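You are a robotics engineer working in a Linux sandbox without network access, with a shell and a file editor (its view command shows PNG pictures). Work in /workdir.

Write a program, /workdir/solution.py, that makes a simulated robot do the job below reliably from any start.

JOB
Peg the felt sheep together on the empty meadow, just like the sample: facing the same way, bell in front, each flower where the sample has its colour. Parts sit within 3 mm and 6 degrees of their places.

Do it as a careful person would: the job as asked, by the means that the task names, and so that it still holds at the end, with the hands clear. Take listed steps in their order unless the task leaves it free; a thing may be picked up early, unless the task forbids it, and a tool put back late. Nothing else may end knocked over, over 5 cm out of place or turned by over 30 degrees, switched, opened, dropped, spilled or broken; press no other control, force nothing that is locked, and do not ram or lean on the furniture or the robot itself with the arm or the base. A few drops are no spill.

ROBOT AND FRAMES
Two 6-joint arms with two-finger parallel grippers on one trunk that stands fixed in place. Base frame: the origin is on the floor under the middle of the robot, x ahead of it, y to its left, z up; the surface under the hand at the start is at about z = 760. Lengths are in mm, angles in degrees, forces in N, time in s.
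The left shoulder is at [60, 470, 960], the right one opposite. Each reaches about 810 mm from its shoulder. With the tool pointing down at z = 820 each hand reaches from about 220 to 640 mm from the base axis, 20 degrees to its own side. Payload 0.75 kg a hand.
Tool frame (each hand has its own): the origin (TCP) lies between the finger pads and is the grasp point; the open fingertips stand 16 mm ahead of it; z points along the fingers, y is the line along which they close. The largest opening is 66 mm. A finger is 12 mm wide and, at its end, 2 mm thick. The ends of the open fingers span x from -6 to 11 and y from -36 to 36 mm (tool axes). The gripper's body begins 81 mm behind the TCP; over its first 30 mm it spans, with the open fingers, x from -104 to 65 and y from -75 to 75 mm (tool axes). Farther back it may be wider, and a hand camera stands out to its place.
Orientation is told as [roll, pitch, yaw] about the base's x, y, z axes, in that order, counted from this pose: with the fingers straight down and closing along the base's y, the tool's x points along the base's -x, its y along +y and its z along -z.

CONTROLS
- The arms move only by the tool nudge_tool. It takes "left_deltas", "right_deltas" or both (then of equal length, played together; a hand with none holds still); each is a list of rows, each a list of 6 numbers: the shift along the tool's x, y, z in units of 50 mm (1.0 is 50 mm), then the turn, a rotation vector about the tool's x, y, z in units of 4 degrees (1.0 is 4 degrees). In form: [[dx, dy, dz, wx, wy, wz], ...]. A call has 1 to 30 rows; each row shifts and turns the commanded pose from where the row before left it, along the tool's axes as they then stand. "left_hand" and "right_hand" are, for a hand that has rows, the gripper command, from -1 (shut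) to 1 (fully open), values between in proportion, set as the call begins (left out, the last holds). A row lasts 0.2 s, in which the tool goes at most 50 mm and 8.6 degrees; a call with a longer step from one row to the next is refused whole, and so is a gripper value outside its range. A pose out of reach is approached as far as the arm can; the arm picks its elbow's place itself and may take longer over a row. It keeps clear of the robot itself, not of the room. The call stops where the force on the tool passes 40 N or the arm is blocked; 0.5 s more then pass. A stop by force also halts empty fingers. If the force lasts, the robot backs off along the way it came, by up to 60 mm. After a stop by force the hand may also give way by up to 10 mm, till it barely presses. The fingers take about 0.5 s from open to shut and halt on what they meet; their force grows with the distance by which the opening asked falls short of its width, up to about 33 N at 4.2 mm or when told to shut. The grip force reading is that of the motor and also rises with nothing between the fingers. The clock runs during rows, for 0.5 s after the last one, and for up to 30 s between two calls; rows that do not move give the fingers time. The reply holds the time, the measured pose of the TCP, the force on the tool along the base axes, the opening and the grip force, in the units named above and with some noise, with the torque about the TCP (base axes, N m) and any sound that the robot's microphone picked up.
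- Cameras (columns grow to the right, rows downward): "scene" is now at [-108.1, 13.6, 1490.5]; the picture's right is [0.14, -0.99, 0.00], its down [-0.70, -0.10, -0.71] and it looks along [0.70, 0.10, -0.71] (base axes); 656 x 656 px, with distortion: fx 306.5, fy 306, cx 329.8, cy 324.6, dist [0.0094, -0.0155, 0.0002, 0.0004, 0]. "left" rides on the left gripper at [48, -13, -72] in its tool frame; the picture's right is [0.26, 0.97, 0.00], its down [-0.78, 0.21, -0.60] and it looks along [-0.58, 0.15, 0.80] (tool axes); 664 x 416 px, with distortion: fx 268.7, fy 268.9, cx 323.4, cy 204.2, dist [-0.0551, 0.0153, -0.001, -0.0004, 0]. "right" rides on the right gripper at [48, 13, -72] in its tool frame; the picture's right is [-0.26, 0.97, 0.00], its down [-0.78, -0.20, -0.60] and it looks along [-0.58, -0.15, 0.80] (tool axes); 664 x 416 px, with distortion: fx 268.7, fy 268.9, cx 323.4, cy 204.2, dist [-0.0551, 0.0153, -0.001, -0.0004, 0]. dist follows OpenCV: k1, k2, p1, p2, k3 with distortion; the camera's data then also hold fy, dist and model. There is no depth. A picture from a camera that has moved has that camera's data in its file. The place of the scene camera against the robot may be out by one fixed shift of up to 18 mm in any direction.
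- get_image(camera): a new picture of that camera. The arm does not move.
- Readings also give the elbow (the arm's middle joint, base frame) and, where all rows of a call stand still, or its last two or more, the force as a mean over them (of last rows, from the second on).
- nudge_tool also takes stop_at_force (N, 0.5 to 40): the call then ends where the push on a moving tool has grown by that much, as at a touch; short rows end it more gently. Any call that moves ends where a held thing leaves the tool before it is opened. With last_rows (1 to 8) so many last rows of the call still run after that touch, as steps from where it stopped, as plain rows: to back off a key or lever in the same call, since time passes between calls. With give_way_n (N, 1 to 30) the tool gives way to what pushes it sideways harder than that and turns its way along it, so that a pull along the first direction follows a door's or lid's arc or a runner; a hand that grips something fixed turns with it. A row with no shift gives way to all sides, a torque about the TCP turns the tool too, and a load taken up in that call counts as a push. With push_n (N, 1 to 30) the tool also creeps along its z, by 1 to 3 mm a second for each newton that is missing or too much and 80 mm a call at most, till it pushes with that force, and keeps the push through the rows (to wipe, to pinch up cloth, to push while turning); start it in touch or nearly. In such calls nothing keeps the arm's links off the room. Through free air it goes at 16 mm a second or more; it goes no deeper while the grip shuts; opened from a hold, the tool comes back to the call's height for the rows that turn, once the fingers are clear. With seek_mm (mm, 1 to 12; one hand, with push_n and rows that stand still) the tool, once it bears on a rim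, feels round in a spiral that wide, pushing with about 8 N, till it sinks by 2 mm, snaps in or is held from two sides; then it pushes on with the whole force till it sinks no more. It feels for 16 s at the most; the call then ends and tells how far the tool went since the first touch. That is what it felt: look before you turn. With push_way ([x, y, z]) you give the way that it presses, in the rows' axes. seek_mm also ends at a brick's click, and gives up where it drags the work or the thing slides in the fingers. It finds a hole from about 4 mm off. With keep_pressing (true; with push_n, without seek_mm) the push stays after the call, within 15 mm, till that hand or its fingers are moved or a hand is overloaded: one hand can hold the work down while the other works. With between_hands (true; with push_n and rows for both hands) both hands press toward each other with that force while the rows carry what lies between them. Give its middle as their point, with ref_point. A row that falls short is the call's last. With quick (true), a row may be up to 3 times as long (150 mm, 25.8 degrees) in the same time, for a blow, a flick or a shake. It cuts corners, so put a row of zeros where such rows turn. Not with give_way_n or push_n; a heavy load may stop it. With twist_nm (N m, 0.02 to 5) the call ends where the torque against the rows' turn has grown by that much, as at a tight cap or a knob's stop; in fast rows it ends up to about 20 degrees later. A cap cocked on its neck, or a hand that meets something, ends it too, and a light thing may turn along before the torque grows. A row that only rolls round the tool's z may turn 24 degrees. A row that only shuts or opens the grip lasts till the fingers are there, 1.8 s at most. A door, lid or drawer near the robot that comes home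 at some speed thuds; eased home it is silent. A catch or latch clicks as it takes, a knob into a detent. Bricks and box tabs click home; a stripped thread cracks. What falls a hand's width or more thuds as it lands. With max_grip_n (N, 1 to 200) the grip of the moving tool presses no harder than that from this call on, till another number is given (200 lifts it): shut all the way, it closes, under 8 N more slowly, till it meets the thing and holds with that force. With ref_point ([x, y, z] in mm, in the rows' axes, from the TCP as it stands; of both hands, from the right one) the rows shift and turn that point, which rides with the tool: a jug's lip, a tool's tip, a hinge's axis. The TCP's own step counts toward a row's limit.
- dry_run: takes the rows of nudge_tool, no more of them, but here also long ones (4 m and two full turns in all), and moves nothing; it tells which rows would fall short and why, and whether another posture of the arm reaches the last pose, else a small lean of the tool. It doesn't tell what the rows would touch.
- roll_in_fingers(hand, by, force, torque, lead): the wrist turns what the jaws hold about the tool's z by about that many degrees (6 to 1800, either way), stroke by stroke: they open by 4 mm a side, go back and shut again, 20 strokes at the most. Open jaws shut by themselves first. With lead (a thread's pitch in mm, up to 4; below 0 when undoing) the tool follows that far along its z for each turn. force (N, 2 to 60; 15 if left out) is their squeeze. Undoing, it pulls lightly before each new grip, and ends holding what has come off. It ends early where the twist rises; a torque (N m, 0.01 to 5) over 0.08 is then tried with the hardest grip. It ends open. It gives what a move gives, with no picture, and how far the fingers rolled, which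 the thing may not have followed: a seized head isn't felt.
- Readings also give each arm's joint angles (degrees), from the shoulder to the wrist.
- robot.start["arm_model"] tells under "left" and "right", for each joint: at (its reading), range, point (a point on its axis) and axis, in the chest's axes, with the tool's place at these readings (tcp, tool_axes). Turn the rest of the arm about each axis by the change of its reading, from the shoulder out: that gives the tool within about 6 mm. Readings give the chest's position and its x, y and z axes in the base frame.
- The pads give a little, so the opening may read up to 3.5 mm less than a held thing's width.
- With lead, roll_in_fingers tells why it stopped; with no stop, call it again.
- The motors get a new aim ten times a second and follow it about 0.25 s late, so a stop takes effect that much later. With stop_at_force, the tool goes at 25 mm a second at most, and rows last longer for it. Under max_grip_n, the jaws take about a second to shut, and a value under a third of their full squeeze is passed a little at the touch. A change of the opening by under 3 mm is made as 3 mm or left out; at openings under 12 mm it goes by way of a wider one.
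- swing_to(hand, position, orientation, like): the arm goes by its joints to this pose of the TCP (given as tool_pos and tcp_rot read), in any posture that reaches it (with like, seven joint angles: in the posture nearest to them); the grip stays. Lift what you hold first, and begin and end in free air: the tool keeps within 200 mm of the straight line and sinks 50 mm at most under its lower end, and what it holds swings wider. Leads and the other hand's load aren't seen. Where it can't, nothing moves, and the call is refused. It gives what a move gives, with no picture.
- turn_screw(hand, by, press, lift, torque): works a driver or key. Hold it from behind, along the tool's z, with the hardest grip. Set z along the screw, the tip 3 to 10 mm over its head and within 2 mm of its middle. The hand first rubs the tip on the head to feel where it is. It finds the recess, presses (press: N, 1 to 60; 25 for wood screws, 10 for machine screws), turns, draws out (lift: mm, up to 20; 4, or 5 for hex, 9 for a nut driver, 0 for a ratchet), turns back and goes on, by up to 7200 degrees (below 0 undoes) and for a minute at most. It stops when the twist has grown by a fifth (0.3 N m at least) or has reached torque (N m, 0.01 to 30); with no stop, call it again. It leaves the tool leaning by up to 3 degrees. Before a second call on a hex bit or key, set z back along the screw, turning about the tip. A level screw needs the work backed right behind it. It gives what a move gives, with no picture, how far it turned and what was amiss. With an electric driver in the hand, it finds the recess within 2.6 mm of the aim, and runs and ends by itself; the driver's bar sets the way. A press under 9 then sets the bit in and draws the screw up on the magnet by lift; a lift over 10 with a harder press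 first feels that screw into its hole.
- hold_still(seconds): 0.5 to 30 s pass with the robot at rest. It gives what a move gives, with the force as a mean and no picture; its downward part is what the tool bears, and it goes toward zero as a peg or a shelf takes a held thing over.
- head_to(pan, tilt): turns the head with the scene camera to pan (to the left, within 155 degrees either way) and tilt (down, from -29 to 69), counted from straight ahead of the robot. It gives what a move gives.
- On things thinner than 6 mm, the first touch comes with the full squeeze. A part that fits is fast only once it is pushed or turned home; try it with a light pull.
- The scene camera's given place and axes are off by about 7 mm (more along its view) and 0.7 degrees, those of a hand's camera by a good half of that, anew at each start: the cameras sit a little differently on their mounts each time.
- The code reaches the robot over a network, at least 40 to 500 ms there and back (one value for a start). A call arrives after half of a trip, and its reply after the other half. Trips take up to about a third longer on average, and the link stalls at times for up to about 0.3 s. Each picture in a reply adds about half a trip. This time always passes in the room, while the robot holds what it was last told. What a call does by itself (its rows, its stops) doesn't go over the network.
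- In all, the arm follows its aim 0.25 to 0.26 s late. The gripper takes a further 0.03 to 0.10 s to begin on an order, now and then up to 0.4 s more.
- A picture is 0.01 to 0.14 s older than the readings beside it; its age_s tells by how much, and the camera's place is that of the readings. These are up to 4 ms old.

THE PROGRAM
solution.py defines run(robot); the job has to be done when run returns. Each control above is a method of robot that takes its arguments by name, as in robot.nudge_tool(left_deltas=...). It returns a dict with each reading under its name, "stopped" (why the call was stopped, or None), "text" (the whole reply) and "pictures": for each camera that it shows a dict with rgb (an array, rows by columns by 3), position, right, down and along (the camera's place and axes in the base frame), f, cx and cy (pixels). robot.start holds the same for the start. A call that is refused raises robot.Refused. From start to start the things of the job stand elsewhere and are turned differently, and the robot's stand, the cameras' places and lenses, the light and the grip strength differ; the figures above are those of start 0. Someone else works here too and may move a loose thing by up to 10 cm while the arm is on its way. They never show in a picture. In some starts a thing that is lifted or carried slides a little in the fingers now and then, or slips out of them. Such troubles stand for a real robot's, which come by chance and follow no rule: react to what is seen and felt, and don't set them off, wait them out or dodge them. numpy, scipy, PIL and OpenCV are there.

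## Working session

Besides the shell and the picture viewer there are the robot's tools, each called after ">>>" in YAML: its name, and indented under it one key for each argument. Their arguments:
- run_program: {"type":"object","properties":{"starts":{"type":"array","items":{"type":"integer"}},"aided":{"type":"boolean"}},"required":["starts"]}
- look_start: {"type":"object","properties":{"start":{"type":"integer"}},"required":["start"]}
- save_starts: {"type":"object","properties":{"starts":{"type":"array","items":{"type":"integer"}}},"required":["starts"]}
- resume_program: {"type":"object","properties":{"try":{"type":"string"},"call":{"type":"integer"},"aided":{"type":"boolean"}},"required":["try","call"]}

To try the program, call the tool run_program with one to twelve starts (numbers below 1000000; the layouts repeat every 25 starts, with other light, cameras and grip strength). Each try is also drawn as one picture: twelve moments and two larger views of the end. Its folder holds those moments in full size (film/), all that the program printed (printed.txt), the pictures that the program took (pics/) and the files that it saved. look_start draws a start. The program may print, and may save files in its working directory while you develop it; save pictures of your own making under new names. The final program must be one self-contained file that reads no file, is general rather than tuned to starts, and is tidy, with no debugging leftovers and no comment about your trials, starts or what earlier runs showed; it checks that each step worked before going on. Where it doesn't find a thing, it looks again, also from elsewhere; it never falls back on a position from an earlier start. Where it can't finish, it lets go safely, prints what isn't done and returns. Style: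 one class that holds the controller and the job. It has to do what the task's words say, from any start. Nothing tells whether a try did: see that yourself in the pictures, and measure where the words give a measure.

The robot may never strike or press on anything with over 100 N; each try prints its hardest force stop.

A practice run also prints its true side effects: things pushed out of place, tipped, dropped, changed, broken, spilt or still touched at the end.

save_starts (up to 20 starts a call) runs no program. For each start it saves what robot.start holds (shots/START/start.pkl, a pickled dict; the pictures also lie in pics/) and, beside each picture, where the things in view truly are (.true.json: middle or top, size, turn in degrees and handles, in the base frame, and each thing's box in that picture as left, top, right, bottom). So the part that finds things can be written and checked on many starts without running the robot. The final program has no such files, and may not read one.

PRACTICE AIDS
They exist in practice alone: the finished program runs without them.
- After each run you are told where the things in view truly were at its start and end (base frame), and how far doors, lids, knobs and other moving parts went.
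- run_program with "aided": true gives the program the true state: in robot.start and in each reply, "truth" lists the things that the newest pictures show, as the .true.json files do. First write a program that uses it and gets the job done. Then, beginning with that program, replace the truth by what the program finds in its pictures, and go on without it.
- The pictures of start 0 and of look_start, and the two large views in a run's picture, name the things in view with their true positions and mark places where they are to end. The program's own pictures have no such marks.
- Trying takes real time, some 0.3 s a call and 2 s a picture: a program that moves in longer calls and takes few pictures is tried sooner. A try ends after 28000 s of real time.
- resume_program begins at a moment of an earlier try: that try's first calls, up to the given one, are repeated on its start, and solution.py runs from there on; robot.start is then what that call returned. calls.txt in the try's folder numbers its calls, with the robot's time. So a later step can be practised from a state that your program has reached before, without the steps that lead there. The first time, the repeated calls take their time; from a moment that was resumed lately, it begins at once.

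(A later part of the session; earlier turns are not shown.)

```bash
cd /workdir; cat src/a_geom.py src/b_shapes.py
```

```text
"""Peg the felt sheep together on the empty meadow, like the sample.

Lengths are in mm, angles in degrees, poses are 4 x 4 matrices in the base frame.
"""
import functools
import itertools
from types import SimpleNamespace as Record

import cv2
import numpy as np
from scipy import ndimage
from scipy.optimize import least_squares
from scipy.spatial import ConvexHull
from scipy.spatial.transform import Rotation

TABLE = 760.0
HANDS = ("left", "right")
OTHER = {"left": "right", "right": "left"}
FULL_OPEN = 66.0


# ---------------------------------------------------------------- geometry

def shift(x=0.0, y=0.0, z=0.0):
    pose = np.eye(4)
    pose[:3, 3] = x, y, z
    return pose


def turn(axis, angle):
    """Rotation about one axis; an array of angles gives an array of poses."""
    angle = np.radians(angle)
    i, j = {"x": (1, 2), "y": (2, 0), "z": (0, 1)}[axis]
    pose = np.zeros(np.shape(angle) + (4, 4)) + np.eye(4)
    pose[..., i, i] = pose[..., j, j] = np.cos(angle)
    pose[..., j, i] = np.sin(angle)
    pose[..., i, j] = -np.sin(angle)
    return pose


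def twist(six):
    """Pose from a shift and a rotation vector."""
    pose = shift(*six[:3])
    pose[:3, :3] = Rotation.from_rotvec(np.radians(six[3:])).as_matrix()
    return pose


def untwist(pose):
    return np.r_[pose[:3, 3], np.degrees(Rotation.from_matrix(pose[:3, :3]).as_rotvec())]


def inv(pose):
    return np.linalg.inv(pose)


def carry(pose, points):
    """Points (n x 3) moved by one pose, or by each of an array of poses."""
    return np.asarray(points, float) @ np.swapaxes(pose[..., :3, :3], -1, -2) + (
        pose[..., None, :3, 3] if pose.ndim > 2 else pose[:3, 3])


def norm(vectors):
    return np.linalg.norm(vectors, axis=-1)


def wrap(angle):
    return (angle + 180.0) % 360.0 - 180.0


def heading(vector):
    return np.degrees(np.arctan2(vector[1], vector[0]))


def angle_between(a, b):
    return np.degrees(np.arccos(np.clip(np.sum(a * b, -1) / norm(a) / norm(b), -1, 1)))


def difference(pose, reference):
    """Shift and rotation, in base axes, that lead from the reference to the pose."""
    return np.r_[pose[:3, 3] - reference[:3, 3], untwist(pose @ inv(reference))[3:]]


def blend(a, b, share):
    step = difference(b, a) * share
    return shift(*(a[:3, 3] + step[:3])) @ twist(np.r_[0, 0, 0, step[3:]]) @ shift(*-a[:3, 3]) @ a


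def align(model, seen):
    """The level pose that lays the model's points best on those seen, and how far each is then off."""
    model, seen = (np.asarray(points, float)[:, :2] @ [1, 1j] for points in (model, seen))
    spin = np.exp(1j * np.angle(np.vdot(model - model.mean(), seen - seen.mean())))
    origin = seen.mean() - spin * model.mean()
    return shift(origin.real, origin.imag, TABLE) @ turn("z", np.angle(spin, True)), np.abs(origin + spin * model - seen)


def cheapest(bounds, extra, limit=60):
    """The index and the cost of the best choice, each of which costs its bound and an extra that is slow to find."""
    best = (None, np.inf)
    for k in np.argsort(bounds)[:limit]:
        if bounds[k] >= best[1]:
            break
        cost = bounds[k] + extra(k)
        if cost < best[1]:
            best = (k, cost)
    return best


def pointing(azimuth, lean, spin=0.0):
    """Tool orientation: the fingers lean from straight down toward the azimuth."""
    return turn("z", azimuth) @ turn("y", -np.asarray(lean)) @ turn("z", spin) @ turn("y", 180.0)


# ---------------------------------------------------------------- arm kinematics

def arm_geometry(start, hand):
    """Link lengths and joint ranges of a six-joint arm with a spherical wrist."""
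    model = start["arm_model"][hand]
    points = np.array(model["point"]) + start["chest position"]
    shoulder, elbow, wrist = points[1], points[3], points[5]
    bend = angle_between(elbow - shoulder, wrist - elbow) - model["at"][3]
    return Record(
        shoulder=shoulder, upper=norm(elbow - shoulder), fore=norm(wrist - elbow), crank=-bend,
        tool=norm(np.array(model["tcp"]) + start["chest position"] - wrist),
        sense=np.sign(model["axis"][0][2]), range=np.array(model["range"])[[0, 1, 3, 4, 5, 6]])


def forward(arm, joints):
    """Frames of the elbow, the wrist and the tool."""
    q = np.moveaxis(np.asarray(joints, float), -1, 0)
    elbow = (shift(*arm.shoulder) @ turn("z", arm.sense * q[0]) @ turn("y", q[1] + arm.crank)
             @ shift(z=arm.upper))
    wrist = elbow @ turn("y", q[2] - arm.crank) @ shift(z=arm.fore)
    tool = (wrist @ turn("z", arm.sense * q[3]) @ turn("y", q[4]) @ turn("z", arm.sense * q[5])
            @ shift(z=arm.tool))
    return elbow, wrist, tool


def inverse(arm, tool):
    """Joint angles with the elbow up and the wrist bent down; NaN where out of reach."""
    reach = tool[..., :3, 3] - arm.tool * tool[..., :3, 2] - arm.shoulder
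    azimuth = np.degrees(np.arctan2(reach[..., 1], reach[..., 0]))
    with np.errstate(invalid="ignore"):
        bend = np.arccos((norm(reach) ** 2 - arm.upper ** 2 - arm.fore ** 2) / (2 * arm.upper * arm.fore))
    upper = np.degrees(np.arctan2(norm(reach[..., :2]), reach[..., 2])
                       - np.arctan2(arm.fore * np.sin(bend), arm.upper + arm.fore * np.cos(bend)))
    bend = np.degrees(bend)
    rest = turn("y", -upper - bend) @ turn("z", -azimuth) @ tool
    return np.stack([
        arm.sense * azimuth, upper - arm.crank, bend + arm.crank,
        arm.sense * np.degrees(np.arctan2(rest[..., 1, 2], rest[..., 0, 2])),
        np.degrees(np.arccos(np.clip(rest[..., 2, 2], -1, 1))),
        arm.sense * np.degrees(np.arctan2(rest[..., 2, 1], -rest[..., 2, 0]))], -1)


def read_pose(reply, hand):
    roll, pitch, yaw = reply[hand + "_tcp_rot"]
    return (shift(*reply[hand + "_tool_pos"]) @ turn("z", yaw) @ turn("y", pitch) @ turn("x", roll)
            @ turn("y", 180.0))


def read_joints(arm, reply, hand):
    """The joint angles that agree best with the rounded readings of both the joints and the tool."""
    joints = np.delete(reply[hand + "_joint angles"], 2)
    here, *moved = forward(arm, joints + np.r_[np.zeros((1, 6)), 0.01 * np.eye(6)])[2]
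    weights = np.array([1, 1, 1, 0.7, 0.7, 0.7])
    rows = np.array([difference(pose, here) * weights / 0.01 for pose in moved]).T
    return joints + np.linalg.solve(rows.T @ rows + 2 * np.eye(6),
                                    rows.T @ (difference(read_pose(reply, hand), here) * weights))

# ---------------------------------------------------------------- shapes
# A shape is a list of convex pieces. A piece with a facing is a mark or a hole's mouth on another.

class Thing(Record):
    """A record that is equal to itself alone."""
    __eq__, __ne__, __hash__ = object.__eq__, object.__ne__, object.__hash__


def piece(points, stuff, facing=None, on=0, trust=1.0, like=None):
    points = np.array(points, float)
    centre = (points.min(0) + points.max(0)) / 2
    solid = facing is None
    return Record(points=points, stuff=stuff, like=like or stuff, on=on, trust=trust, solid=solid, cloud=None,
                  facing=None if solid else np.array(facing, float), centre=centre,
                  radius=norm(points - centre).max(),
                  planes=np.unique(ConvexHull(points).equations.round(4), axis=0) if solid else None)


def ring(a, b=None, z=0.0, x=0.0, y=0.0, count=20):
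    angle = np.linspace(0, 2 * np.pi, count, endpoint=False)
    grow = 2 / (1 + np.cos(np.pi / count))
    return np.c_[x + grow * a * np.cos(angle), y + grow * (b or a) * np.sin(angle), np.full(count, z)]


def turned(*profile, x=0.0, y=0.0):
    """Points of a round body from (height, radius) pairs."""
    return np.concatenate([ring(radius, z=z, x=x, y=y) for z, radius in profile])


def squared(*profile, x=0.0, y=0.0):
    """Points of a four-sided body from (height, half length, half width) triples."""
    return np.array([(x + i * a, y + j * b, z) for z, a, b in profile for i in (-1, 1) for j in (-1, 1)])


def ovoid(radii, centre=(0, 0, 0), power=2.0, count=140):
    k = np.arange(count) + 0.5
    z = 1 - 2 * k / count
    ways = np.c_[np.sqrt(1 - z * z) * np.cos(2.39996 * k), np.sqrt(1 - z * z) * np.sin(2.39996 * k), z]
    ways /= np.sum(np.abs(ways) ** power, 1)[:, None] ** (1 / power)
    return ways * (1 + 1.7 / count) * radii + centre


def place(shape, pose, doubt=(3, 3, 3, 3, 3, 3), floor=-np.inf):
    """A shape at a pose that may be out by the doubt, in its own axes; what lies below the floor is hidden."""
    return Thing(shape=shape, pose=pose, doubt=np.array(doubt, float), pivot=shape[0].centre, floor=floor)


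def squashed(shape, middle, axis, factor):
    """A shape pressed flatter along an axis."""
    return [piece(old.points + np.outer((old.points - middle) @ axis, axis) * (factor - 1),
                  old.stuff, old.facing, old.on, old.trust, old.like) for old in shape]


def cloud(thing):
    """Points spread over a thing's surface, in the base frame."""
    solids = [piece for piece in thing.shape if piece.solid]
    for piece in solids:
        if piece.cloud is None:
            gap = np.clip(piece.radius / 12, 3, 9)
            patches = []
            for corners in piece.points[ConvexHull(piece.points).simplices]:
                steps = int(norm(corners - np.roll(corners, 1, 0)).max() / gap * 1.5) + 1
                i, j = np.triu_indices(steps + 1)
                patches.append(np.c_[i, j - i, steps - j] @ corners / steps)
            points = np.concatenate(patches)
            piece.cloud = points[np.unique(np.round(points / gap), axis=0, return_index=True)[1]]
    return carry(thing.pose, np.concatenate([piece.cloud for piece in solids]))


def clearance(shape, pose, points, enough=40.0):
    """Least distance between a shape at this pose and the points; below zero where they overlap."""
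    local = carry(inv(pose), points)
    least = enough
    for piece in shape:
        if piece.solid:
            near = local[np.sum((local - piece.centre) ** 2, 1) < (piece.radius + max(least, 0)) ** 2]
            if len(near):
                least = min(least, (near @ piece.planes[:, :3].T + piece.planes[:, 3]).max(1).min())
    return least


def lowest(shape, poses):
    return (poses[..., 2, :3] @ np.concatenate([piece.points for piece in shape]).T).min(-1) + poses[..., 2, 3]


@functools.lru_cache(None)
def gripper(opening):
    """The gripper about the point between its fingers; the first four pieces are the fingers."""
    tip = [(x, y, FINGERTIP) for x in (-5, 5) for y in (0, 1.7)]
    middle = [(-16.3, 3, -16), (13.8, 3, -16), (-14, 15.5, -16), (11.4, 15.3, -16)]
    root = [(x, y, z) for x, z in ((-33, -52), (-27, -82), (33, -45), (27, -82)) for y in (5, 29)]
    fingers = [piece((np.array(points) + [0, opening / 2, 0]) * [1, side, 1], stuff, like="finger")
               for side in (1, -1) for points, stuff in ((tip + middle, "finger"), (middle + root, None))]
    return fingers + GRIPPER_BODY


FINGERTIP = 16.0
GRIPPER_BODY = [piece(points, None, like="finger") for points in (
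    squared((-81, 33, 76), (-112, 40, 76), x=-3),
    squared((-112, 30, 28), (-220, 34, 34), x=-3),
    squared((-62, 14, 24), (-98, 20, 24), x=48),
    squared((-106, 12, 24), (-125, 38, 24), (-162, 38, 24), x=-70) + np.repeat([[-25, 0, 0], [0, 0, 0]], [4, 8], 0))]
FOREARM = [piece(turned((-330, 42), (30, 42)), None, like="finger")]
UP, DOWN = (0, 0, 1), (0, 0, -1)
LEG_HOLES = [(8 + i * 19, 14 + j * 11) for i in (-1, 1) for j in (-1, 1)]
FLOWER_HOLES = [(-54, -12), (-24, -35), (14, -38), (48, -25)]
MEADOW_TOP = 20.0
MEADOW = [
    piece(np.r_[ring(68.6, 51, z=MEADOW_TOP, count=40), ring(70.1, 52.5, z=17.9, count=40)], "grass", trust=0.2),
    piece(np.r_[ring(75, 57, count=30), ring(75, 57, z=16, count=30)], None, like="bark")
] + [piece(ring(radius, z=MEADOW_TOP, x=x, y=y), "not grass", UP)
     for holes, radius in ((LEG_HOLES, 6.0), (FLOWER_HOLES, 3.45)) for x, y in holes]


def mark(stuff, centre, azimuth, rise, points, on=0, trust=1.0):
    """A flat mark on a piece, looking toward this azimuth and this high above the level."""
    frame = shift(*centre) @ turn("z", azimuth) @ turn("y", 90 - rise)
    return piece(carry(frame, points), stuff, frame[:3, 2], on, trust)


def on_skull(points):
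    """These points, lifted or lowered onto the top of the head."""
    inside = 1 - np.sum(((points[:, :2] - SKULL_CENTRE[:2]) / SKULL_RADII[:2]) ** 2, 1)
    return np.c_[points[:, :2], SKULL_CENTRE[2] + SKULL_RADII[2] * np.sqrt(inside)]


def flower(colour):
    petal = ovoid((4.2, 4.7, 4.2), (7.5, 0, 37.4), count=50)
    return [piece(turned((0, 2.4), (0.8, 2.9), (36, 2.9)), "stem")] + [
        piece(carry(turn("z", angle), petal), colour, trust=0.4) for angle in range(0, 360, 60)
    ] + [piece(ovoid((5, 5, 4.5), (0, 0, 38.5), count=50), None, like=colour)]


NECK, TAIL = -27.6, 32.5
SKULL_CENTRE, SKULL_RADII = np.array([3.9, 0, 15.9]), np.array([24.3, 18.2, 19.1])
CROWN, EAR_SLOT = -2.0, (12.9, 9.6)
LEG = [piece(turned((0, 3.8), (2.6, 5.5), (53.4, 5.5), (56, 3.8)), "black")]
BODY = [
    piece(ovoid((44.1, 27.6, 22.2), (0, 0, 21.2), 3.9, 200), "wool", trust=0.1),
    piece(squared((46, 4.4, 4.4), (69.6, 4.4, 4.4), (70.5, 3.8, 3.8), x=NECK), "peg"),
    piece(turned((40, 14), (46, 14), x=NECK), None, like="wool"),
    mark("pit", (TAIL, 0, 42.5), 0, 78, ring(3.3, count=12))]
COLLAR = [
    piece(turned((0, 14), (1, 15), (7.7, 15), (8.7, 14)), "red", trust=0.5),
    piece(ovoid((4, 4, 4), (-18.6, 0, 4.5), count=80), "gold"),
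    piece(squared((8.7, 4.7, 4.7)), "pit", UP)]
HEAD = [
    piece(np.maximum(ovoid(SKULL_RADII, SKULL_CENTRE), [-99, -99, 0]), "black", trust=0.4),
    piece(np.r_[ovoid((5.5, 9.8, 10.3), (-21.7, 0, 10.2)), ovoid((12.4, 14.4, 12.9), (-8.7, 0, 13.9))],
          "black", trust=0.4),
    piece(on_skull(ring(3.3, x=CROWN, count=12)), "pit", (-0.2, 0, 1)),
    mark("skin", (-26.9, 0, 13.8), 180, 20, ring(4.4, count=12), on=1)
] + [piece(on_skull(squared((0, 4.2, 2.5), x=EAR_SLOT[0], y=side * EAR_SLOT[1])), "pit", (0.1, 0.6 * side, 0.8))
     for side in (1, -1)
     ] + [mark("white", (-10.4, 12.1 * side, 23.2), 123 * side, 24, ring(4.6, count=12)) for side in (1, -1)]
EAR = [
    piece(carry(shift(0, 11.8, 14.3) @ turn("x", -3.3), ovoid((7.8, 14.6, 5.0), power=2.2)), "black", trust=0.6),
    piece(squared((0, 3.3, 1.4), (1.3, 3.9, 2.0), (14, 3.9, 2.0)), "black"),
    mark("skin", (0, 14.7, 18.3), 90, 86.7, ring(9.4, 4.1, count=16))]
TUFT = [
    piece(ovoid((9.7, 9.7, 9.2), (0, 0, 19.7)), "wool", trust=0.2),
    piece(turned((0, 2.4), (0.8, 2.9), (14, 2.9)), "peg")]
COLOURS = ("yellow", "pink", "blue", "orange")
SHAPES = dict(leg=LEG, body=BODY, collar=COLLAR, head=HEAD, ear=EAR, tuft=TUFT,
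              **{colour: flower(colour) for colour in COLOURS})
SIGN = [piece(squared((0, 45, 18.3), (36, 45, 0.5)), "wool", trust=0.5)]
RACK_TOP, RACK_FLOOR = 14.0, 4.0
RACK_WIDE_HOLES = [(x, y) for x in (0, 38) for y in (-20, 20)]
RACK_FLOWER_HOLES = [(x, y) for x in (117, 159) for y in (-20, 20)]
RACK_NARROW_HOLES = [(75, -20), (75, 20)] + RACK_FLOWER_HOLES
RACK = [piece(squared((0, 114, 40), (RACK_TOP, 114, 40), x=60), None, like="rack")] + [
    piece(ring(radius, z=RACK_TOP, x=x, y=y), "pit", UP)
    for holes, radius in ((RACK_WIDE_HOLES, 6.0), (RACK_NARROW_HOLES, 3.45)) for x, y in holes]
RACKED = ("leg",) + COLOURS

# For each kind of part: the stuff, middle and radius of its main blob, the turn about its axis after which it looks
# the same (0: any), the force it is gripped with, and the pitch and roll in which it usually rests or may fall.
KINDS = dict(
    body=Record(stuff="wool", middle=(0, 0, 21), radius=28, period=360, squeeze=20,
                usual=[(0, 0)], fallen=[(0, 90), (0, -90), (90, 0), (-90, 0), (-155, 0)]),
    **{colour: Record(stuff=colour, middle=(0, 0, 37), radius=10, period=60, squeeze=6,
                      usual=[(0, 0)], fallen=[(0, 78), (180, 0)]) for colour in COLOURS},
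    collar=Record(stuff="red", middle=(0, 0, 5), radius=14, period=360, squeeze=8, usual=[(0, 0)], fallen=[(0, 90)]),
    head=Record(stuff="black", middle=(0, 0, 15), radius=18, period=360, squeeze=15, usual=[(0, 0)],
                fallen=[(0, 90), (0, -90), (0, 180), (-20, 0), (0, 45), (0, -45), (0, 135), (0, -135)]),
    leg=Record(stuff="black", middle=(0, 0, 32), radius=6, period=0, squeeze=20, usual=[(0, 0)], fallen=[(90, 0)]),
    ear=Record(stuff="black", middle=(0, 10, 13), radius=9, period=360, squeeze=8,
               usual=[(12.6, -28.4), (-12.6, -28.4)], fallen=[(0, 0), (0, 180), (90, 0), (-90, 0)]),
    tuft=Record(stuff="wool", middle=(0, 0, 19.7), radius=9, period=0, squeeze=6, usual=[(0, 0)], fallen=[(70, 0)]))


def resting(kind, tilts, spot, level, step=20):
    """Poses in which a part of this kind may rest on a level with its main blob over a spot."""
    info, poses = KINDS[kind], []
    for pitch, roll in tilts:
        period = info.period if (pitch, roll) in ((0, 0), (180, 0)) else 360
        for yaw in np.arange(0, max(period, 1), step):
            pose = turn("z", yaw) @ turn("x", roll) @ turn("y", pitch)
            poses.append(shift(*(spot[:2] - carry(pose, info.middle)[:2]), level - lowest(SHAPES[kind], pose)) @ pose)
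    return poses


def merged(things, frame):
    """One shape, in this frame, made of several things; what lies below their floors is cut off."""
    shape = []
    for thing in things:
        first = len(shape)
        for old in thing.shape:
            points = carry(thing.pose, old.points)
            if old.solid and points[:, 2].max() > thing.floor + 1:
                points[:, 2] = np.maximum(points[:, 2], thing.floor - 2)
            facing = None if old.solid else frame[:3, :3].T @ thing.pose[:3, :3] @ old.facing
            shape.append(piece(carry(inv(frame), points), old.stuff, facing, old.on + first, old.trust, old.like))
    return shape


def new_seat(kind, base, offset, depth, peck=3.5, tip=(0, 0, 0)):
    """A place for a part: its pose on a base, how deep it goes, how deep it is tried, and where its peg or hole is."""
    return Thing(kind=kind, base=base, offset=offset, depth=depth, peck=peck, tip=np.array(tip, float), part=None)


def sheep_seats(ground, colours, facing):
    """The seats of all parts, each after those that it needs, on the seat that holds the meadow."""
    body = new_seat("body", ground, shift(*np.mean(LEG_HOLES, 0), 50) @ turn("z", facing), 12, 5)
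    head = new_seat("head", body, shift(NECK - 10, 0, 54.5), 16, 4, (10, 0, 0))
    return [*(new_seat("leg", ground, shift(*hole, 6), 14) for hole in LEG_HOLES),
            *(new_seat(colour, ground, shift(*hole, 6), 14) for colour, hole in zip(colours, FLOWER_HOLES)),
            body, new_seat("collar", body, shift(NECK, 0, 45.5), 25, 5), head,
            *(new_seat("ear", head, shift(EAR_SLOT[0], side * EAR_SLOT[1], 22.7) @ turn("z", 90 - 90 * side), 8)
              for side in (1, -1)),
            new_seat("tuft", head, shift(CROWN, 0, 22), 12), new_seat("tuft", body, shift(TAIL, 0, 32), 10.5)]


def seat_pose(seat):
    """Where a seat's part belongs, going by the nearest part below it that is there."""
    return (seat.base.part.pose if seat.base.part else seat_pose(seat.base)) @ seat.offset


def seat_floor(seat):
    """The height below which a seated part is hidden."""
    return seat_pose(seat)[2, 3] + seat.depth + 2 if seat.kind in RACKED + ("ear", "tuft") else -np.inf


def seat_error(seat, pose):
    """How far, in mm and in degrees, a part at this pose is from its seat."""
    error = inv(seat_pose(seat)) @ pose
    keyed = KINDS[seat.kind].period == 360
    middle = np.array(KINDS[seat.kind].middle) * (0.5 if seat.kind in COLOURS else 1)
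    return norm(carry(error, middle) - middle), norm(untwist(error)[3:]) if keyed else angle_between(error[:3, 2], UP)


def grasp_set(kind):
    """Poses of the tool on a part, with their widths and costs; those of a family differ by the part's symmetry."""
    every = range(0, 360, 15)
    contacts = {
        "leg": [((0, 0, 47), every, 11, (11, 6, 3.5), 0)],
        "flower": [((0, 0, 37.4), range(0, 360, 60), 22, (9, 5), 0), ((0, 0, 37.4), range(30, 360, 60), 23.4, (9, 5), 0.5)],
        "body": [((x, 0, 24), (0, 180), 55, (14,), abs(x) / 30) for x in (0, -10, 10)],
        "collar": [((0, 0, 4.4), [a for a in every if abs(a % 180 - 90) > 35], 30, (2.2, 0.5), 0)],
        "head": [((4, 0, 17), (0, 180), 36, (11, 6), 0), ((4, 0, 17), (12, -12, 168, 192), 36.5, (11, 6), 0.6),
                 ((0.5, 0, 13), (90, 270), 55, (8,), 1.0)],
        "ear": [((0, 9.5, 14.4), (90, 270), 15.6, (6, 3.5), 0), ((0, 10, 14.4), (75, 105, 255, 285), 16.5, (6, 3.5), 0.6),
                ((0, 11.8, 14.3), (0, 180), 29, (3,), 1.0)],
        "tuft": [((0, 0, 19.7), every, 19.4, (6.5, 4), 0)],
    }["flower" if kind in COLOURS else kind]
    rows, families = [], {}
    for c, (point, azimuths, width, bites, cost) in enumerate(contacts):
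        for azimuth, lean, spin, bite in itertools.product(azimuths, np.arange(0, 180, 5), (0, 180), bites):
            key = (c, azimuth % (KINDS[kind].period or 1), lean, spin, bite)
            rows.append((shift(*point) @ pointing(azimuth, lean, spin) @ shift(z=bite - FINGERTIP), point, width,
                         cost + 0.3 * bites.index(bite), families.setdefault(key, len(families))))
    if kind == "ear":
        for (pitch, roll), azimuth, lean in itertools.product(KINDS[kind].usual, every, range(0, 60, 10)):
            level = turn("y", -pitch) @ turn("x", -roll) @ pointing(azimuth, lean)
            rows.append((shift(0, 11, 14) @ level @ shift(z=4 - FINGERTIP), (0, 11, 14),
                         np.ptp(EAR[0].points @ level[:3, 1]), 2.0, families.setdefault(len(rows), len(families))))
    return Record(**dict(zip(("pose", "point", "width", "cost", "family"), map(np.array, zip(*rows)))))


GRASPS = {kind: grasp_set(kind) for kind in KINDS}
```

```bash
cd /workdir; cat src/c_vision.py
```

```text
# ---------------------------------------------------------------- pictures

def given_camera(picture):
    pose = shift(*picture["position"])
    pose[:3, :3] = Rotation.from_matrix(np.c_[picture["right"], picture["down"], picture["along"]]).as_matrix()
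    return pose


def make_view(picture, pose):
    """A picture with its camera's pose, colour-balanced on the table's wood."""
    rgb = cv2.GaussianBlur(picture["rgb"].astype(np.float32), (0, 0), 0.6)
    sample = rgb[::4, ::4].reshape(-1, 3)
    red, green, blue = sample.T + 1
    wood = (red > 70) & (red > 1.05 * green) & (red < 1.45 * green) & (green > 1.05 * blue) & (green < 1.5 * blue)
    if wood.sum() > 200:
        bright = sample[wood][green[wood] >= np.percentile(green[wood], 40)]
        rgb *= WOOD_COLOUR / np.median(bright, 0)
    lens = np.array([[picture["f"], 0, picture["cx"]], [0, picture.get("fy", picture["f"]), picture["cy"]], [0, 0, 1]])
    return Record(rgb=rgb, pose=pose, lens=lens, dist=np.array(picture.get("dist", np.zeros(5)), float),
                  size=np.array(rgb.shape[1::-1]), maps={}, fingers=[])


def to_pixels(view, local):
    """Pixels of points given in the camera's axes; far outside for what the lens cannot see."""
    x, y = np.moveaxis(local[..., :2] / np.maximum(local[..., 2:], 1.0), -1, 0)
    k1, k2, p1, p2, k3 = view.dist
    r2 = np.minimum(x * x + y * y, 2.5)
    gain = 1 + r2 * (k1 + r2 * (k2 + r2 * k3))
    bent = np.stack([x * gain + 2 * p1 * x * y + p2 * (r2 + 2 * x * x),
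                     y * gain + 2 * p2 * x * y + p1 * (r2 + 2 * y * y)], -1)
    return bent * view.lens[[0, 1], [0, 1]] + view.lens[:2, 2]


def project(view, points):
    return to_pixels(view, carry(inv(view.pose), points))


def rays(view, pixels):
    flat = cv2.undistortPointsIter(np.asarray(pixels, float).reshape(-1, 1, 2), view.lens, view.dist,
                                   None, None, (3, 20, 1e-6)).reshape(-1, 2)
    ways = np.c_[flat, np.ones(len(flat))] @ view.pose[:3, :3].T
    return ways / norm(ways)[:, None]


def on_level(view, pixels, height):
    """Where the rays through these pixels meet a level plane."""
    ways, eye = rays(view, pixels), view.pose[:3, 3]
    return eye + ways * ((height - eye[2]) / np.minimum(ways[:, 2], -1e-3))[:, None]


def in_picture(view, pixels, margin=0.0):
    return np.all((pixels >= margin) & (pixels <= view.size - 1 - margin), -1)


def sample(image, pixels):
    pixels = pixels.astype(np.float32)
    return cv2.remap(image, pixels[..., 0], pixels[..., 1], cv2.INTER_LINEAR, borderMode=cv2.BORDER_REPLICATE)


def ramp(value, zero, one):
    return np.clip((value - zero) / (one - zero), 0, 1)


def likeness(view, stuff):
    """How much each pixel looks like this stuff, from 0 to 1."""
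    if stuff not in view.maps:
        if stuff.startswith("not "):
            view.maps[stuff] = 1 - likeness(view, stuff[4:])
        else:
            red, green, blue = cv2.split(view.rgb)
            total = red + green + blue + 20
            view.maps[stuff] = LOOKS[stuff](
                Record(light=(total - 20) / 3, warm=(red - blue) / total, rosy=(red - green) / total,
                       lime=(green - blue) / total)).astype(np.float32)
    return view.maps[stuff]


def dark(light, zero, one):
    return ramp(np.log(light + 5), np.log(zero + 5), np.log(one + 5))


def darker_than_around(light, size):
    around = cv2.morphologyEx(light, cv2.MORPH_CLOSE, np.ones((size, size), np.uint8))
    return (light + 4) / (around + 4)


WOOD_COLOUR = np.array([200.0, 160.0, 130.0], np.float32)
LOOKS = {
    "finger": lambda c: dark(c.light, 150, 45),
    "black": lambda c: dark(c.light, 170, 35) * ramp(np.hypot(c.rosy - 0.04, c.lime - 0.03), 0.16, 0.05),
    "wool": lambda c: ramp(c.light, 50, 130) * ramp(np.abs(c.warm - 0.02), 0.15, 0.04) * ramp(np.abs(c.rosy - 0.02), 0.11, 0.05),
    "white": lambda c: dark(c.light, 50, 150) * ramp(np.hypot(c.rosy - 0.03, c.lime - 0.03), 0.13, 0.04),
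    "grass": lambda c: ramp(c.rosy, 0.0, -0.1) * ramp(c.lime, 0.05, 0.12) * ramp(c.light, 30, 60),
    "red": lambda c: ramp(c.rosy, 0.16, 0.3) * ramp(np.abs(c.lime), 0.13, 0.08),
    "gold": lambda c: ramp(c.lime, 0.1, 0.19) * ramp(c.rosy, -0.02, 0.03),
    "peg": lambda c: ramp(c.lime, 0.05, 0.105) * ramp(c.rosy, 0.02, 0.06) * ramp(c.light, 20, 40),
    "skin": lambda c: ramp(c.rosy - 1.5 * c.lime, 0.02, 0.09) * ramp(c.light, 60, 110) * ramp(c.rosy, 0.26, 0.2) * ramp(c.warm, 0.0, 0.04),
    "pit": lambda c: ramp(darker_than_around(c.light, 25), 0.85, 0.35),
    "stem": lambda c: dark(c.light, 130, 35) * ramp(c.rosy, 0.03, -0.04) * ramp(c.lime, 0.0, 0.06),
    "yellow": lambda c: ramp(c.lime, 0.14, 0.26) * ramp(c.rosy, 0.19, 0.13) * ramp(c.rosy, -0.06, -0.02),
    "orange": lambda c: ramp(c.lime, 0.09, 0.14) * ramp(c.rosy, 0.16, 0.23),
    "pink": lambda c: ramp(c.lime, 0.01, -0.05) * ramp(c.rosy, 0.1, 0.17),
    "blue": lambda c: ramp(c.warm, -0.04, -0.17) * ramp(c.light, 30, 55),
}


# ---------------------------------------------------------------- fitting shapes to pictures

def hit_depths(eye, ways, pose, piece):
    """How far each ray goes before it enters a convex piece; infinite where it misses."""
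    eye, ways = carry(inv(pose), eye), ways @ pose[:3, :3]
    depths = np.full(len(ways), np.inf)
    ahead = ways @ (piece.centre - eye)
    near = np.flatnonzero(np.sum((piece.centre - eye) ** 2) - ahead ** 2 < piece.radius ** 2)
    if len(near):
        slope = ways[near] @ piece.planes[:, :3].T
        cross = -(piece.planes[:, :3] @ eye + piece.planes[:, 3]) / np.where(np.abs(slope) < 1e-9, 1e-9, slope)
        enter = np.where(slope < 0, cross, 0.0).max(1)
        leave = np.where(slope >= 0, cross, np.inf).min(1)
        depths[near] = np.where(enter < leave, enter, np.inf)
    return depths


def hidden(eye, points, scene):
    """Which of these points something in the scene hides from the eye."""
    depth = norm(points - eye)
    ways = (points - eye) / depth[:, None]
    result = np.zeros(len(points), bool)
    for thing in scene:
        for piece in thing.shape:
            if piece.solid:
                result |= hit_depths(eye, ways, thing.pose, piece) < depth - 1.5
    return result


def outline(view, thing, scene, spacing=2.5):
    """Points on the outlines of a thing's pieces which nothing in the scene hides."""
    eye = view.pose[:3, 3]
    found = []
    for index, piece in enumerate(thing.shape):
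        points = carry(thing.pose, piece.points)
        local = carry(inv(view.pose), points)
        if piece.stuff is None or local[:, 2].min() < 15:
            continue
        if piece.facing is not None and angle_between(thing.pose[:3, :3] @ piece.facing, eye - points[0]) > 76:
            continue
        pixels = to_pixels(view, local)
        ring = cv2.convexHull(pixels.astype(np.float32), returnPoints=False)[:, 0]
        side = np.roll(pixels[ring], -1, 0) - pixels[ring]
        ends = np.cumsum(norm(side))
        count = int(np.clip(ends[-1] / spacing, 10, 120))
        at = (np.arange(count) + 0.5) * ends[-1] / count
        k = np.searchsorted(ends, at)
        share = ((ends[k] - at) / norm(side)[k])[:, None]
        normals = side[k, ::-1] * [1, -1] / norm(side)[k, None]
        width = np.ptp(pixels[ring] @ normals.T, axis=0)
        found.append(np.c_[points[ring[k]] * share + points[np.roll(ring, -1)[k]] * (1 - share),
                           normals, width, np.full(count, index)])
    found = np.concatenate(found + [np.zeros((0, 7))])
    pixels = project(view, found[:, :3])
    keep = in_picture(view, pixels, 4) & (found[:, 2] > thing.floor)
    found, pixels = found[keep], pixels[keep]
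    points, normals, owner = found[:, :3], found[:, 3:5], found[:, 6].astype(int)
    stuff = np.array([piece.stuff or "" for piece in thing.shape])[owner]
    keep = np.ones(len(points), bool)
    if len(points):
        ways = rays(view, np.r_[pixels - normals, pixels + 2 * normals])
        depth = np.tile(norm(points - eye), 2)
        behind, beyond = np.full(len(points), np.inf), np.full(len(points), "", object)
        for other in scene:
            for index, piece in enumerate(other.shape):
                if piece.solid:
                    hits = hit_depths(eye, ways, other.pose, piece)
                    if other is thing:
                        hits[np.tile(owner == index, 2)] = np.inf
                        hits[np.tile([p.facing is not None and p.on == index for p in thing.shape], 1)[
                            np.tile(owner, 2)]] = np.inf
                    keep &= ~np.any((hits < depth - 1.5).reshape(2, -1), 0)
                    closer = hits[len(points):] < behind
                    behind[closer], beyond[closer] = hits[len(points):][closer], piece.like
        keep &= beyond != stuff
    return Record(points=points[keep], pixels=pixels[keep], normals=normals[keep], width=found[keep, 5],
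                  owner=owner[keep], stuff=stuff[keep])


def find_edges(view, line, search):
    """For each outline point: how far out the picture's edge lies, and how clear it is."""
    steps = np.arange(-search - 4, search + 4.01, 0.5)
    spots = line.pixels[:, None] + steps[None, :, None] * line.normals[:, None]
    alike = np.zeros(spots.shape[:2])
    for stuff in set(line.stuff):
        alike[line.stuff == stuff] = sample(likeness(view, stuff), spots[line.stuff == stuff])
    sums = np.c_[np.zeros(len(alike)), np.cumsum(alike, 1)]
    at = np.arange(8, len(steps) - 8)
    clear = (sums[:, at] - sums[:, at - 5] - sums[:, at + 6] + sums[:, at + 1]) / 5
    best = np.argmax(clear * (1 - 0.4 * (steps[at] / search) ** 2), 1)
    rows = np.arange(len(best))
    colours = sample(view.rgb, spots)[rows[:, None], at[best, None] + np.arange(-5, 6)]
    inner, outer = colours[:, :2].mean(1), colours[:, -2:].mean(1)
    inside = np.einsum("nkc,nc->nk", colours - outer[:, None], inner - outer) / (
        np.sum((inner - outer) ** 2, 1)[:, None] + 1)
    offset = steps[at[best]] + 0.5 * np.clip(inside, -0.1, 1.1).sum(1) - 2.75
    return offset, ramp(clear[rows, best], 0.08, 0.3) * ramp(norm(inner - outer), 8, 25)


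def motion_rows(view, line, frame):
    """How far the outline points move outward in the picture per mm and degree of this frame."""
    local = carry(inv(view.pose), line.points)
    pull = np.c_[line.normals, -np.sum(line.normals * local[:, :2], 1) / local[:, 2]]
    pull = pull * (view.lens[0, 0] / local[:, 2:]) @ view.pose[:3, :3].T @ frame[:3, :3]
    return np.c_[pull, np.radians(np.cross(carry(inv(frame), line.points), pull))]


def fit(views, things, others=(), searches=(8, 4, 2.5, 2), rig=None):
    """Move the things, each within its doubt, till their outlines lie on the pictures' edges.

    A rig moves the views too: it has a doubt for each of its numbers, and gives the views' poses from them.
    Each thing is left with its match (the share of its outline that was found), its count of outline points
    and its spread."""
    doubts = np.concatenate([thing.doubt for thing in things] + ([rig.doubt] if rig else []))
    begin = [thing.pose for thing in things]
    pivots = [thing.pose @ shift(*thing.pivot) for thing in things]
    state, own = np.zeros(len(doubts)), 6 * len(things)
    if rig:
        nudged = [rig.poses(0.01 * step) for step in np.eye(len(rig.doubt))]
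        levers = [np.array([untwist(inv(pose) @ moved[v]) for moved in nudged]).T / 0.01
                  for v, pose in enumerate(rig.poses(state[own:]))]
    for search in searches:
        rows, notes = [np.zeros((0, len(state)))], [np.zeros((0, 5))]
        for v, view in enumerate(views):
            scene = list(things) + list(others) + list(view.fingers)
            for t, thing in enumerate(things):
                line = outline(view, thing, scene)
                if len(line.points):
                    block = np.zeros((len(line.points), len(state)))
                    block[:, 6 * t:6 * t + 6] = motion_rows(view, line, pivots[t] @ twist(state[6 * t:6 * t + 6]))
                    if rig:
                        block[:, own:] = -motion_rows(view, line, view.pose) @ levers[v]
                    trust = np.array([piece.trust for piece in thing.shape])[line.owner]
                    rows.append(block)
                    notes.append(np.stack([*find_edges(view, line, search), trust, np.full(len(block), t), line.owner], 1))
        rows = np.concatenate(rows)
        offsets, clear, trust, owners, pieces = np.concatenate(notes).T
        step = np.zeros(len(state))
        for slack in np.geomspace(search, max(search / 4, 0.7), 5):
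            weight = clear * trust / (1 + ((offsets - rows @ step) / slack) ** 2 * np.minimum(trust, 1)) ** 2
            normal = rows.T @ (rows * weight[:, None]) + np.diag(doubts ** -2.0)
            step = np.linalg.solve(normal, rows.T @ (weight * offsets) - state / doubts ** 2)
        state += step
        for t, thing in enumerate(things):
            thing.pose = pivots[t] @ twist(state[6 * t:6 * t + 6]) @ inv(pivots[t]) @ begin[t]
        if rig:
            rig.state = state[own:]
            for view, pose in zip(views, rig.poses(rig.state)):
                view.pose = pose
    found = np.minimum(2 * clear, 1) * (np.abs(offsets - rows @ step) * np.sqrt(np.minimum(trust, 1)) < 1.3)
    spread = np.linalg.inv(normal)
    for t, thing in enumerate(things):
        mine = owners == t
        thing.count = int(mine.sum())
        thing.match = float(found[mine].sum() / max(thing.count, 1))
        thing.found = np.bincount(pieces[mine].astype(int), found[mine], len(thing.shape))
        thing.seen = np.bincount(pieces[mine].astype(int), minlength=len(thing.shape))
        thing.spread = spread[6 * t:6 * t + 6, 6 * t:6 * t + 6]
        thing.moved = state[6 * t:6 * t + 6]


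def loose_rig(views, centre, doubt):
    """A rig in which each view but the first may shift, and turn about a centre."""
    begin = [view.pose for view in views]
    return Record(doubt=np.tile(doubt, len(views) - 1), poses=lambda state: begin[:1] + [
        shift(*centre) @ twist(six) @ shift(*-centre) @ pose for six, pose in zip(state.reshape(-1, 6), begin[1:])])


def slide(view, thing, scene, reach):
    """The shift in the picture, up to reach pixels, that best puts a thing's outline on its edges, and its score."""
    line = outline(view, thing, scene)
    if len(line.points) < 8:
        return np.zeros(2), 0.0
    steps = np.arange(-reach, reach + 0.1, 1.0 if reach < 12 else 1.5)
    shifts = np.stack(np.meshgrid(steps, steps), -1).reshape(-1, 2)
    weight = np.sqrt([thing.shape[index].trust for index in line.owner])
    across = line.normals * np.clip(line.width / 3, 0.8, 1.8)[:, None]
    score = np.zeros(len(shifts))
    for stuff in set(line.stuff):
        mine = line.stuff == stuff
        inner, outer = (sample(likeness(view, stuff), (line.pixels + way * across)[mine] + shifts[:, None])
                        for way in (-1, 1))
        score += (inner - outer) @ weight[mine] / (weight.sum() + 10)
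    best = np.argmax(score * (1 - 0.25 * (norm(shifts) / reach) ** 2))
    return shifts[best], score[best]


def search(view, thing, poses, reach, scene=()):
    """Try a thing at these poses, each slid level by up to reach mm; the slid poses with their scores."""
    tried = []
    for pose in poses:
        trial = place(thing.shape, pose, floor=thing.floor)
        middle = carry(pose, thing.pivot)
        pixels = reach * view.lens[0, 0] / norm(middle - view.pose[:3, 3])
        step, score = slide(view, trial, [trial, *scene, *view.fingers], np.clip(pixels, 2, 40))
        moved = on_level(view, project(view, [middle]) + step, middle[2])[0] - middle
        tried.append(Record(pose=shift(*moved) @ pose, score=score))
    return tried


def green_patches(view):
    """Rough poses of the green patches that may be a meadow, the most like an empty one first."""
    mask = cv2.morphologyEx((likeness(view, "grass") > 0.4).astype(np.uint8), cv2.MORPH_CLOSE, np.ones((3, 3)))
    count, labels = cv2.connectedComponents(mask)
    patches = []
    for label in range(1, count):
        pixels = np.argwhere(labels == label)[:, ::-1]
        if len(pixels) > 40:
            spots = on_level(view, pixels, TABLE + MEADOW_TOP)[:, :2]
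            squares, axes = np.linalg.eigh(np.cov(spots.T))
            fill = min(len(pixels) / (cv2.contourArea(cv2.convexHull(pixels)) + 1), 1)
            middle = spots.mean(0)
            if 120 < middle[0] < 900 and abs(middle[1]) < 600:
                patches.append(Record(pose=shift(*middle, TABLE) @ turn("z", heading(axes[:, 1])),
                                      misfit=norm(2 * np.sqrt(np.abs(squares)) - [52, 70]) + 60 * (1 - fill)))
    return sorted(patches, key=lambda patch: patch.misfit)


def unblocked(view):
    """A map of the pixels that the robot does not cover."""
    if "unblocked" not in view.maps:
        grid = np.stack(np.meshgrid(np.arange(4, view.size[0], 8), np.arange(4, view.size[1], 8)), -1)
        ways, eye = rays(view, grid), view.pose[:3, 3]
        free = ~hidden(eye, eye + 900 * ways, view.fingers).reshape(grid.shape[:2])
        view.maps["unblocked"] = cv2.resize(cv2.erode(free.astype(np.float32), np.ones((3, 3))), tuple(view.size))
    return view.maps["unblocked"]


def sight(view, points):
    """How well a view shows these points: the more, the nearer they are; zero where it does not."""
    pixels = project(view, points)
    free = sample(unblocked(view), pixels.reshape(-1, pixels.shape[-2], 2)).reshape(pixels.shape[:-1])
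    return free * in_picture(view, pixels, 3) * np.minimum(300 / norm(points - view.pose[:3, 3]), 2) ** 2


def vote(views, stuff, points):
    """How well the views agree that this stuff is at each of these points."""
    votes, weights = 0.0, 0.15
    for view in views:
        weight = sight(view, points)
        votes = votes + weight * np.sqrt(sample(likeness(view, stuff), project(view, points)))
        weights = weights + weight
    return (votes / weights) ** 2


def spots_of(views, stuff, height, radius, step=2.5):
    """Places on a level where the views agree on a blob of this stuff, the clearest first."""
    grid = np.stack(np.broadcast_arrays(np.arange(140, 880, step)[:, None], np.arange(-450, 450, step), height), -1)
    votes = vote(views, stuff, grid)
    blobs = ndimage.gaussian_filter(votes, 0.65 * radius / step) - ndimage.gaussian_filter(votes, 1.8 * radius / step)
    peaks = (blobs == ndimage.maximum_filter(blobs, int(2 * radius / step) | 1)) & (blobs > 0.03)
    return grid[peaks][np.argsort(-blobs[peaks])]


def best_views(views, point, scene, count=5):
    """The views that show the place round a point best."""
    points = point + np.r_[np.zeros((1, 3)), ring(18, count=4)]
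    worth = [np.mean(sight(view, points) * (1 - 0.9 * hidden(view.pose[:3, 3], points, scene))) for view in views]
    return [views[k] for k in np.argsort(worth)[::-1][:count] if worth[k] > 0.12]


def rate(views, thing, scene):
    """How well a fitted thing explains the pictures, from 0 to 1."""
    contrast = [slide(view, thing, [thing, *scene, *view.fingers], 1)[1] for view in views]
    return float(np.sqrt(thing.match * max(np.mean(contrast), 0)))


def recognise(views, shape, poses, scene, floor=-np.inf, doubt=(5, 5, 1.5, 2, 2, 12), reach=8):
    """The shape fitted from the likeliest of these poses, with its rating."""
    tries = []
    if views:
        tried = [search(view, place(shape, None, floor=floor), poses, reach, scene) for view in views[:3]]
        for trials in sorted(zip(*tried), key=lambda trials: -sum(trial.score for trial in trials))[:3]:
            thing = place(shape, max(trials, key=lambda trial: trial.score).pose, doubt, floor)
            fit(views, [thing], scene, (7, 4, 2.5, 2))
            thing.rating = rate(views, thing, scene)
            tries.append(thing)
    return max(tries, key=lambda thing: thing.rating, default=Record(rating=0.0))
```

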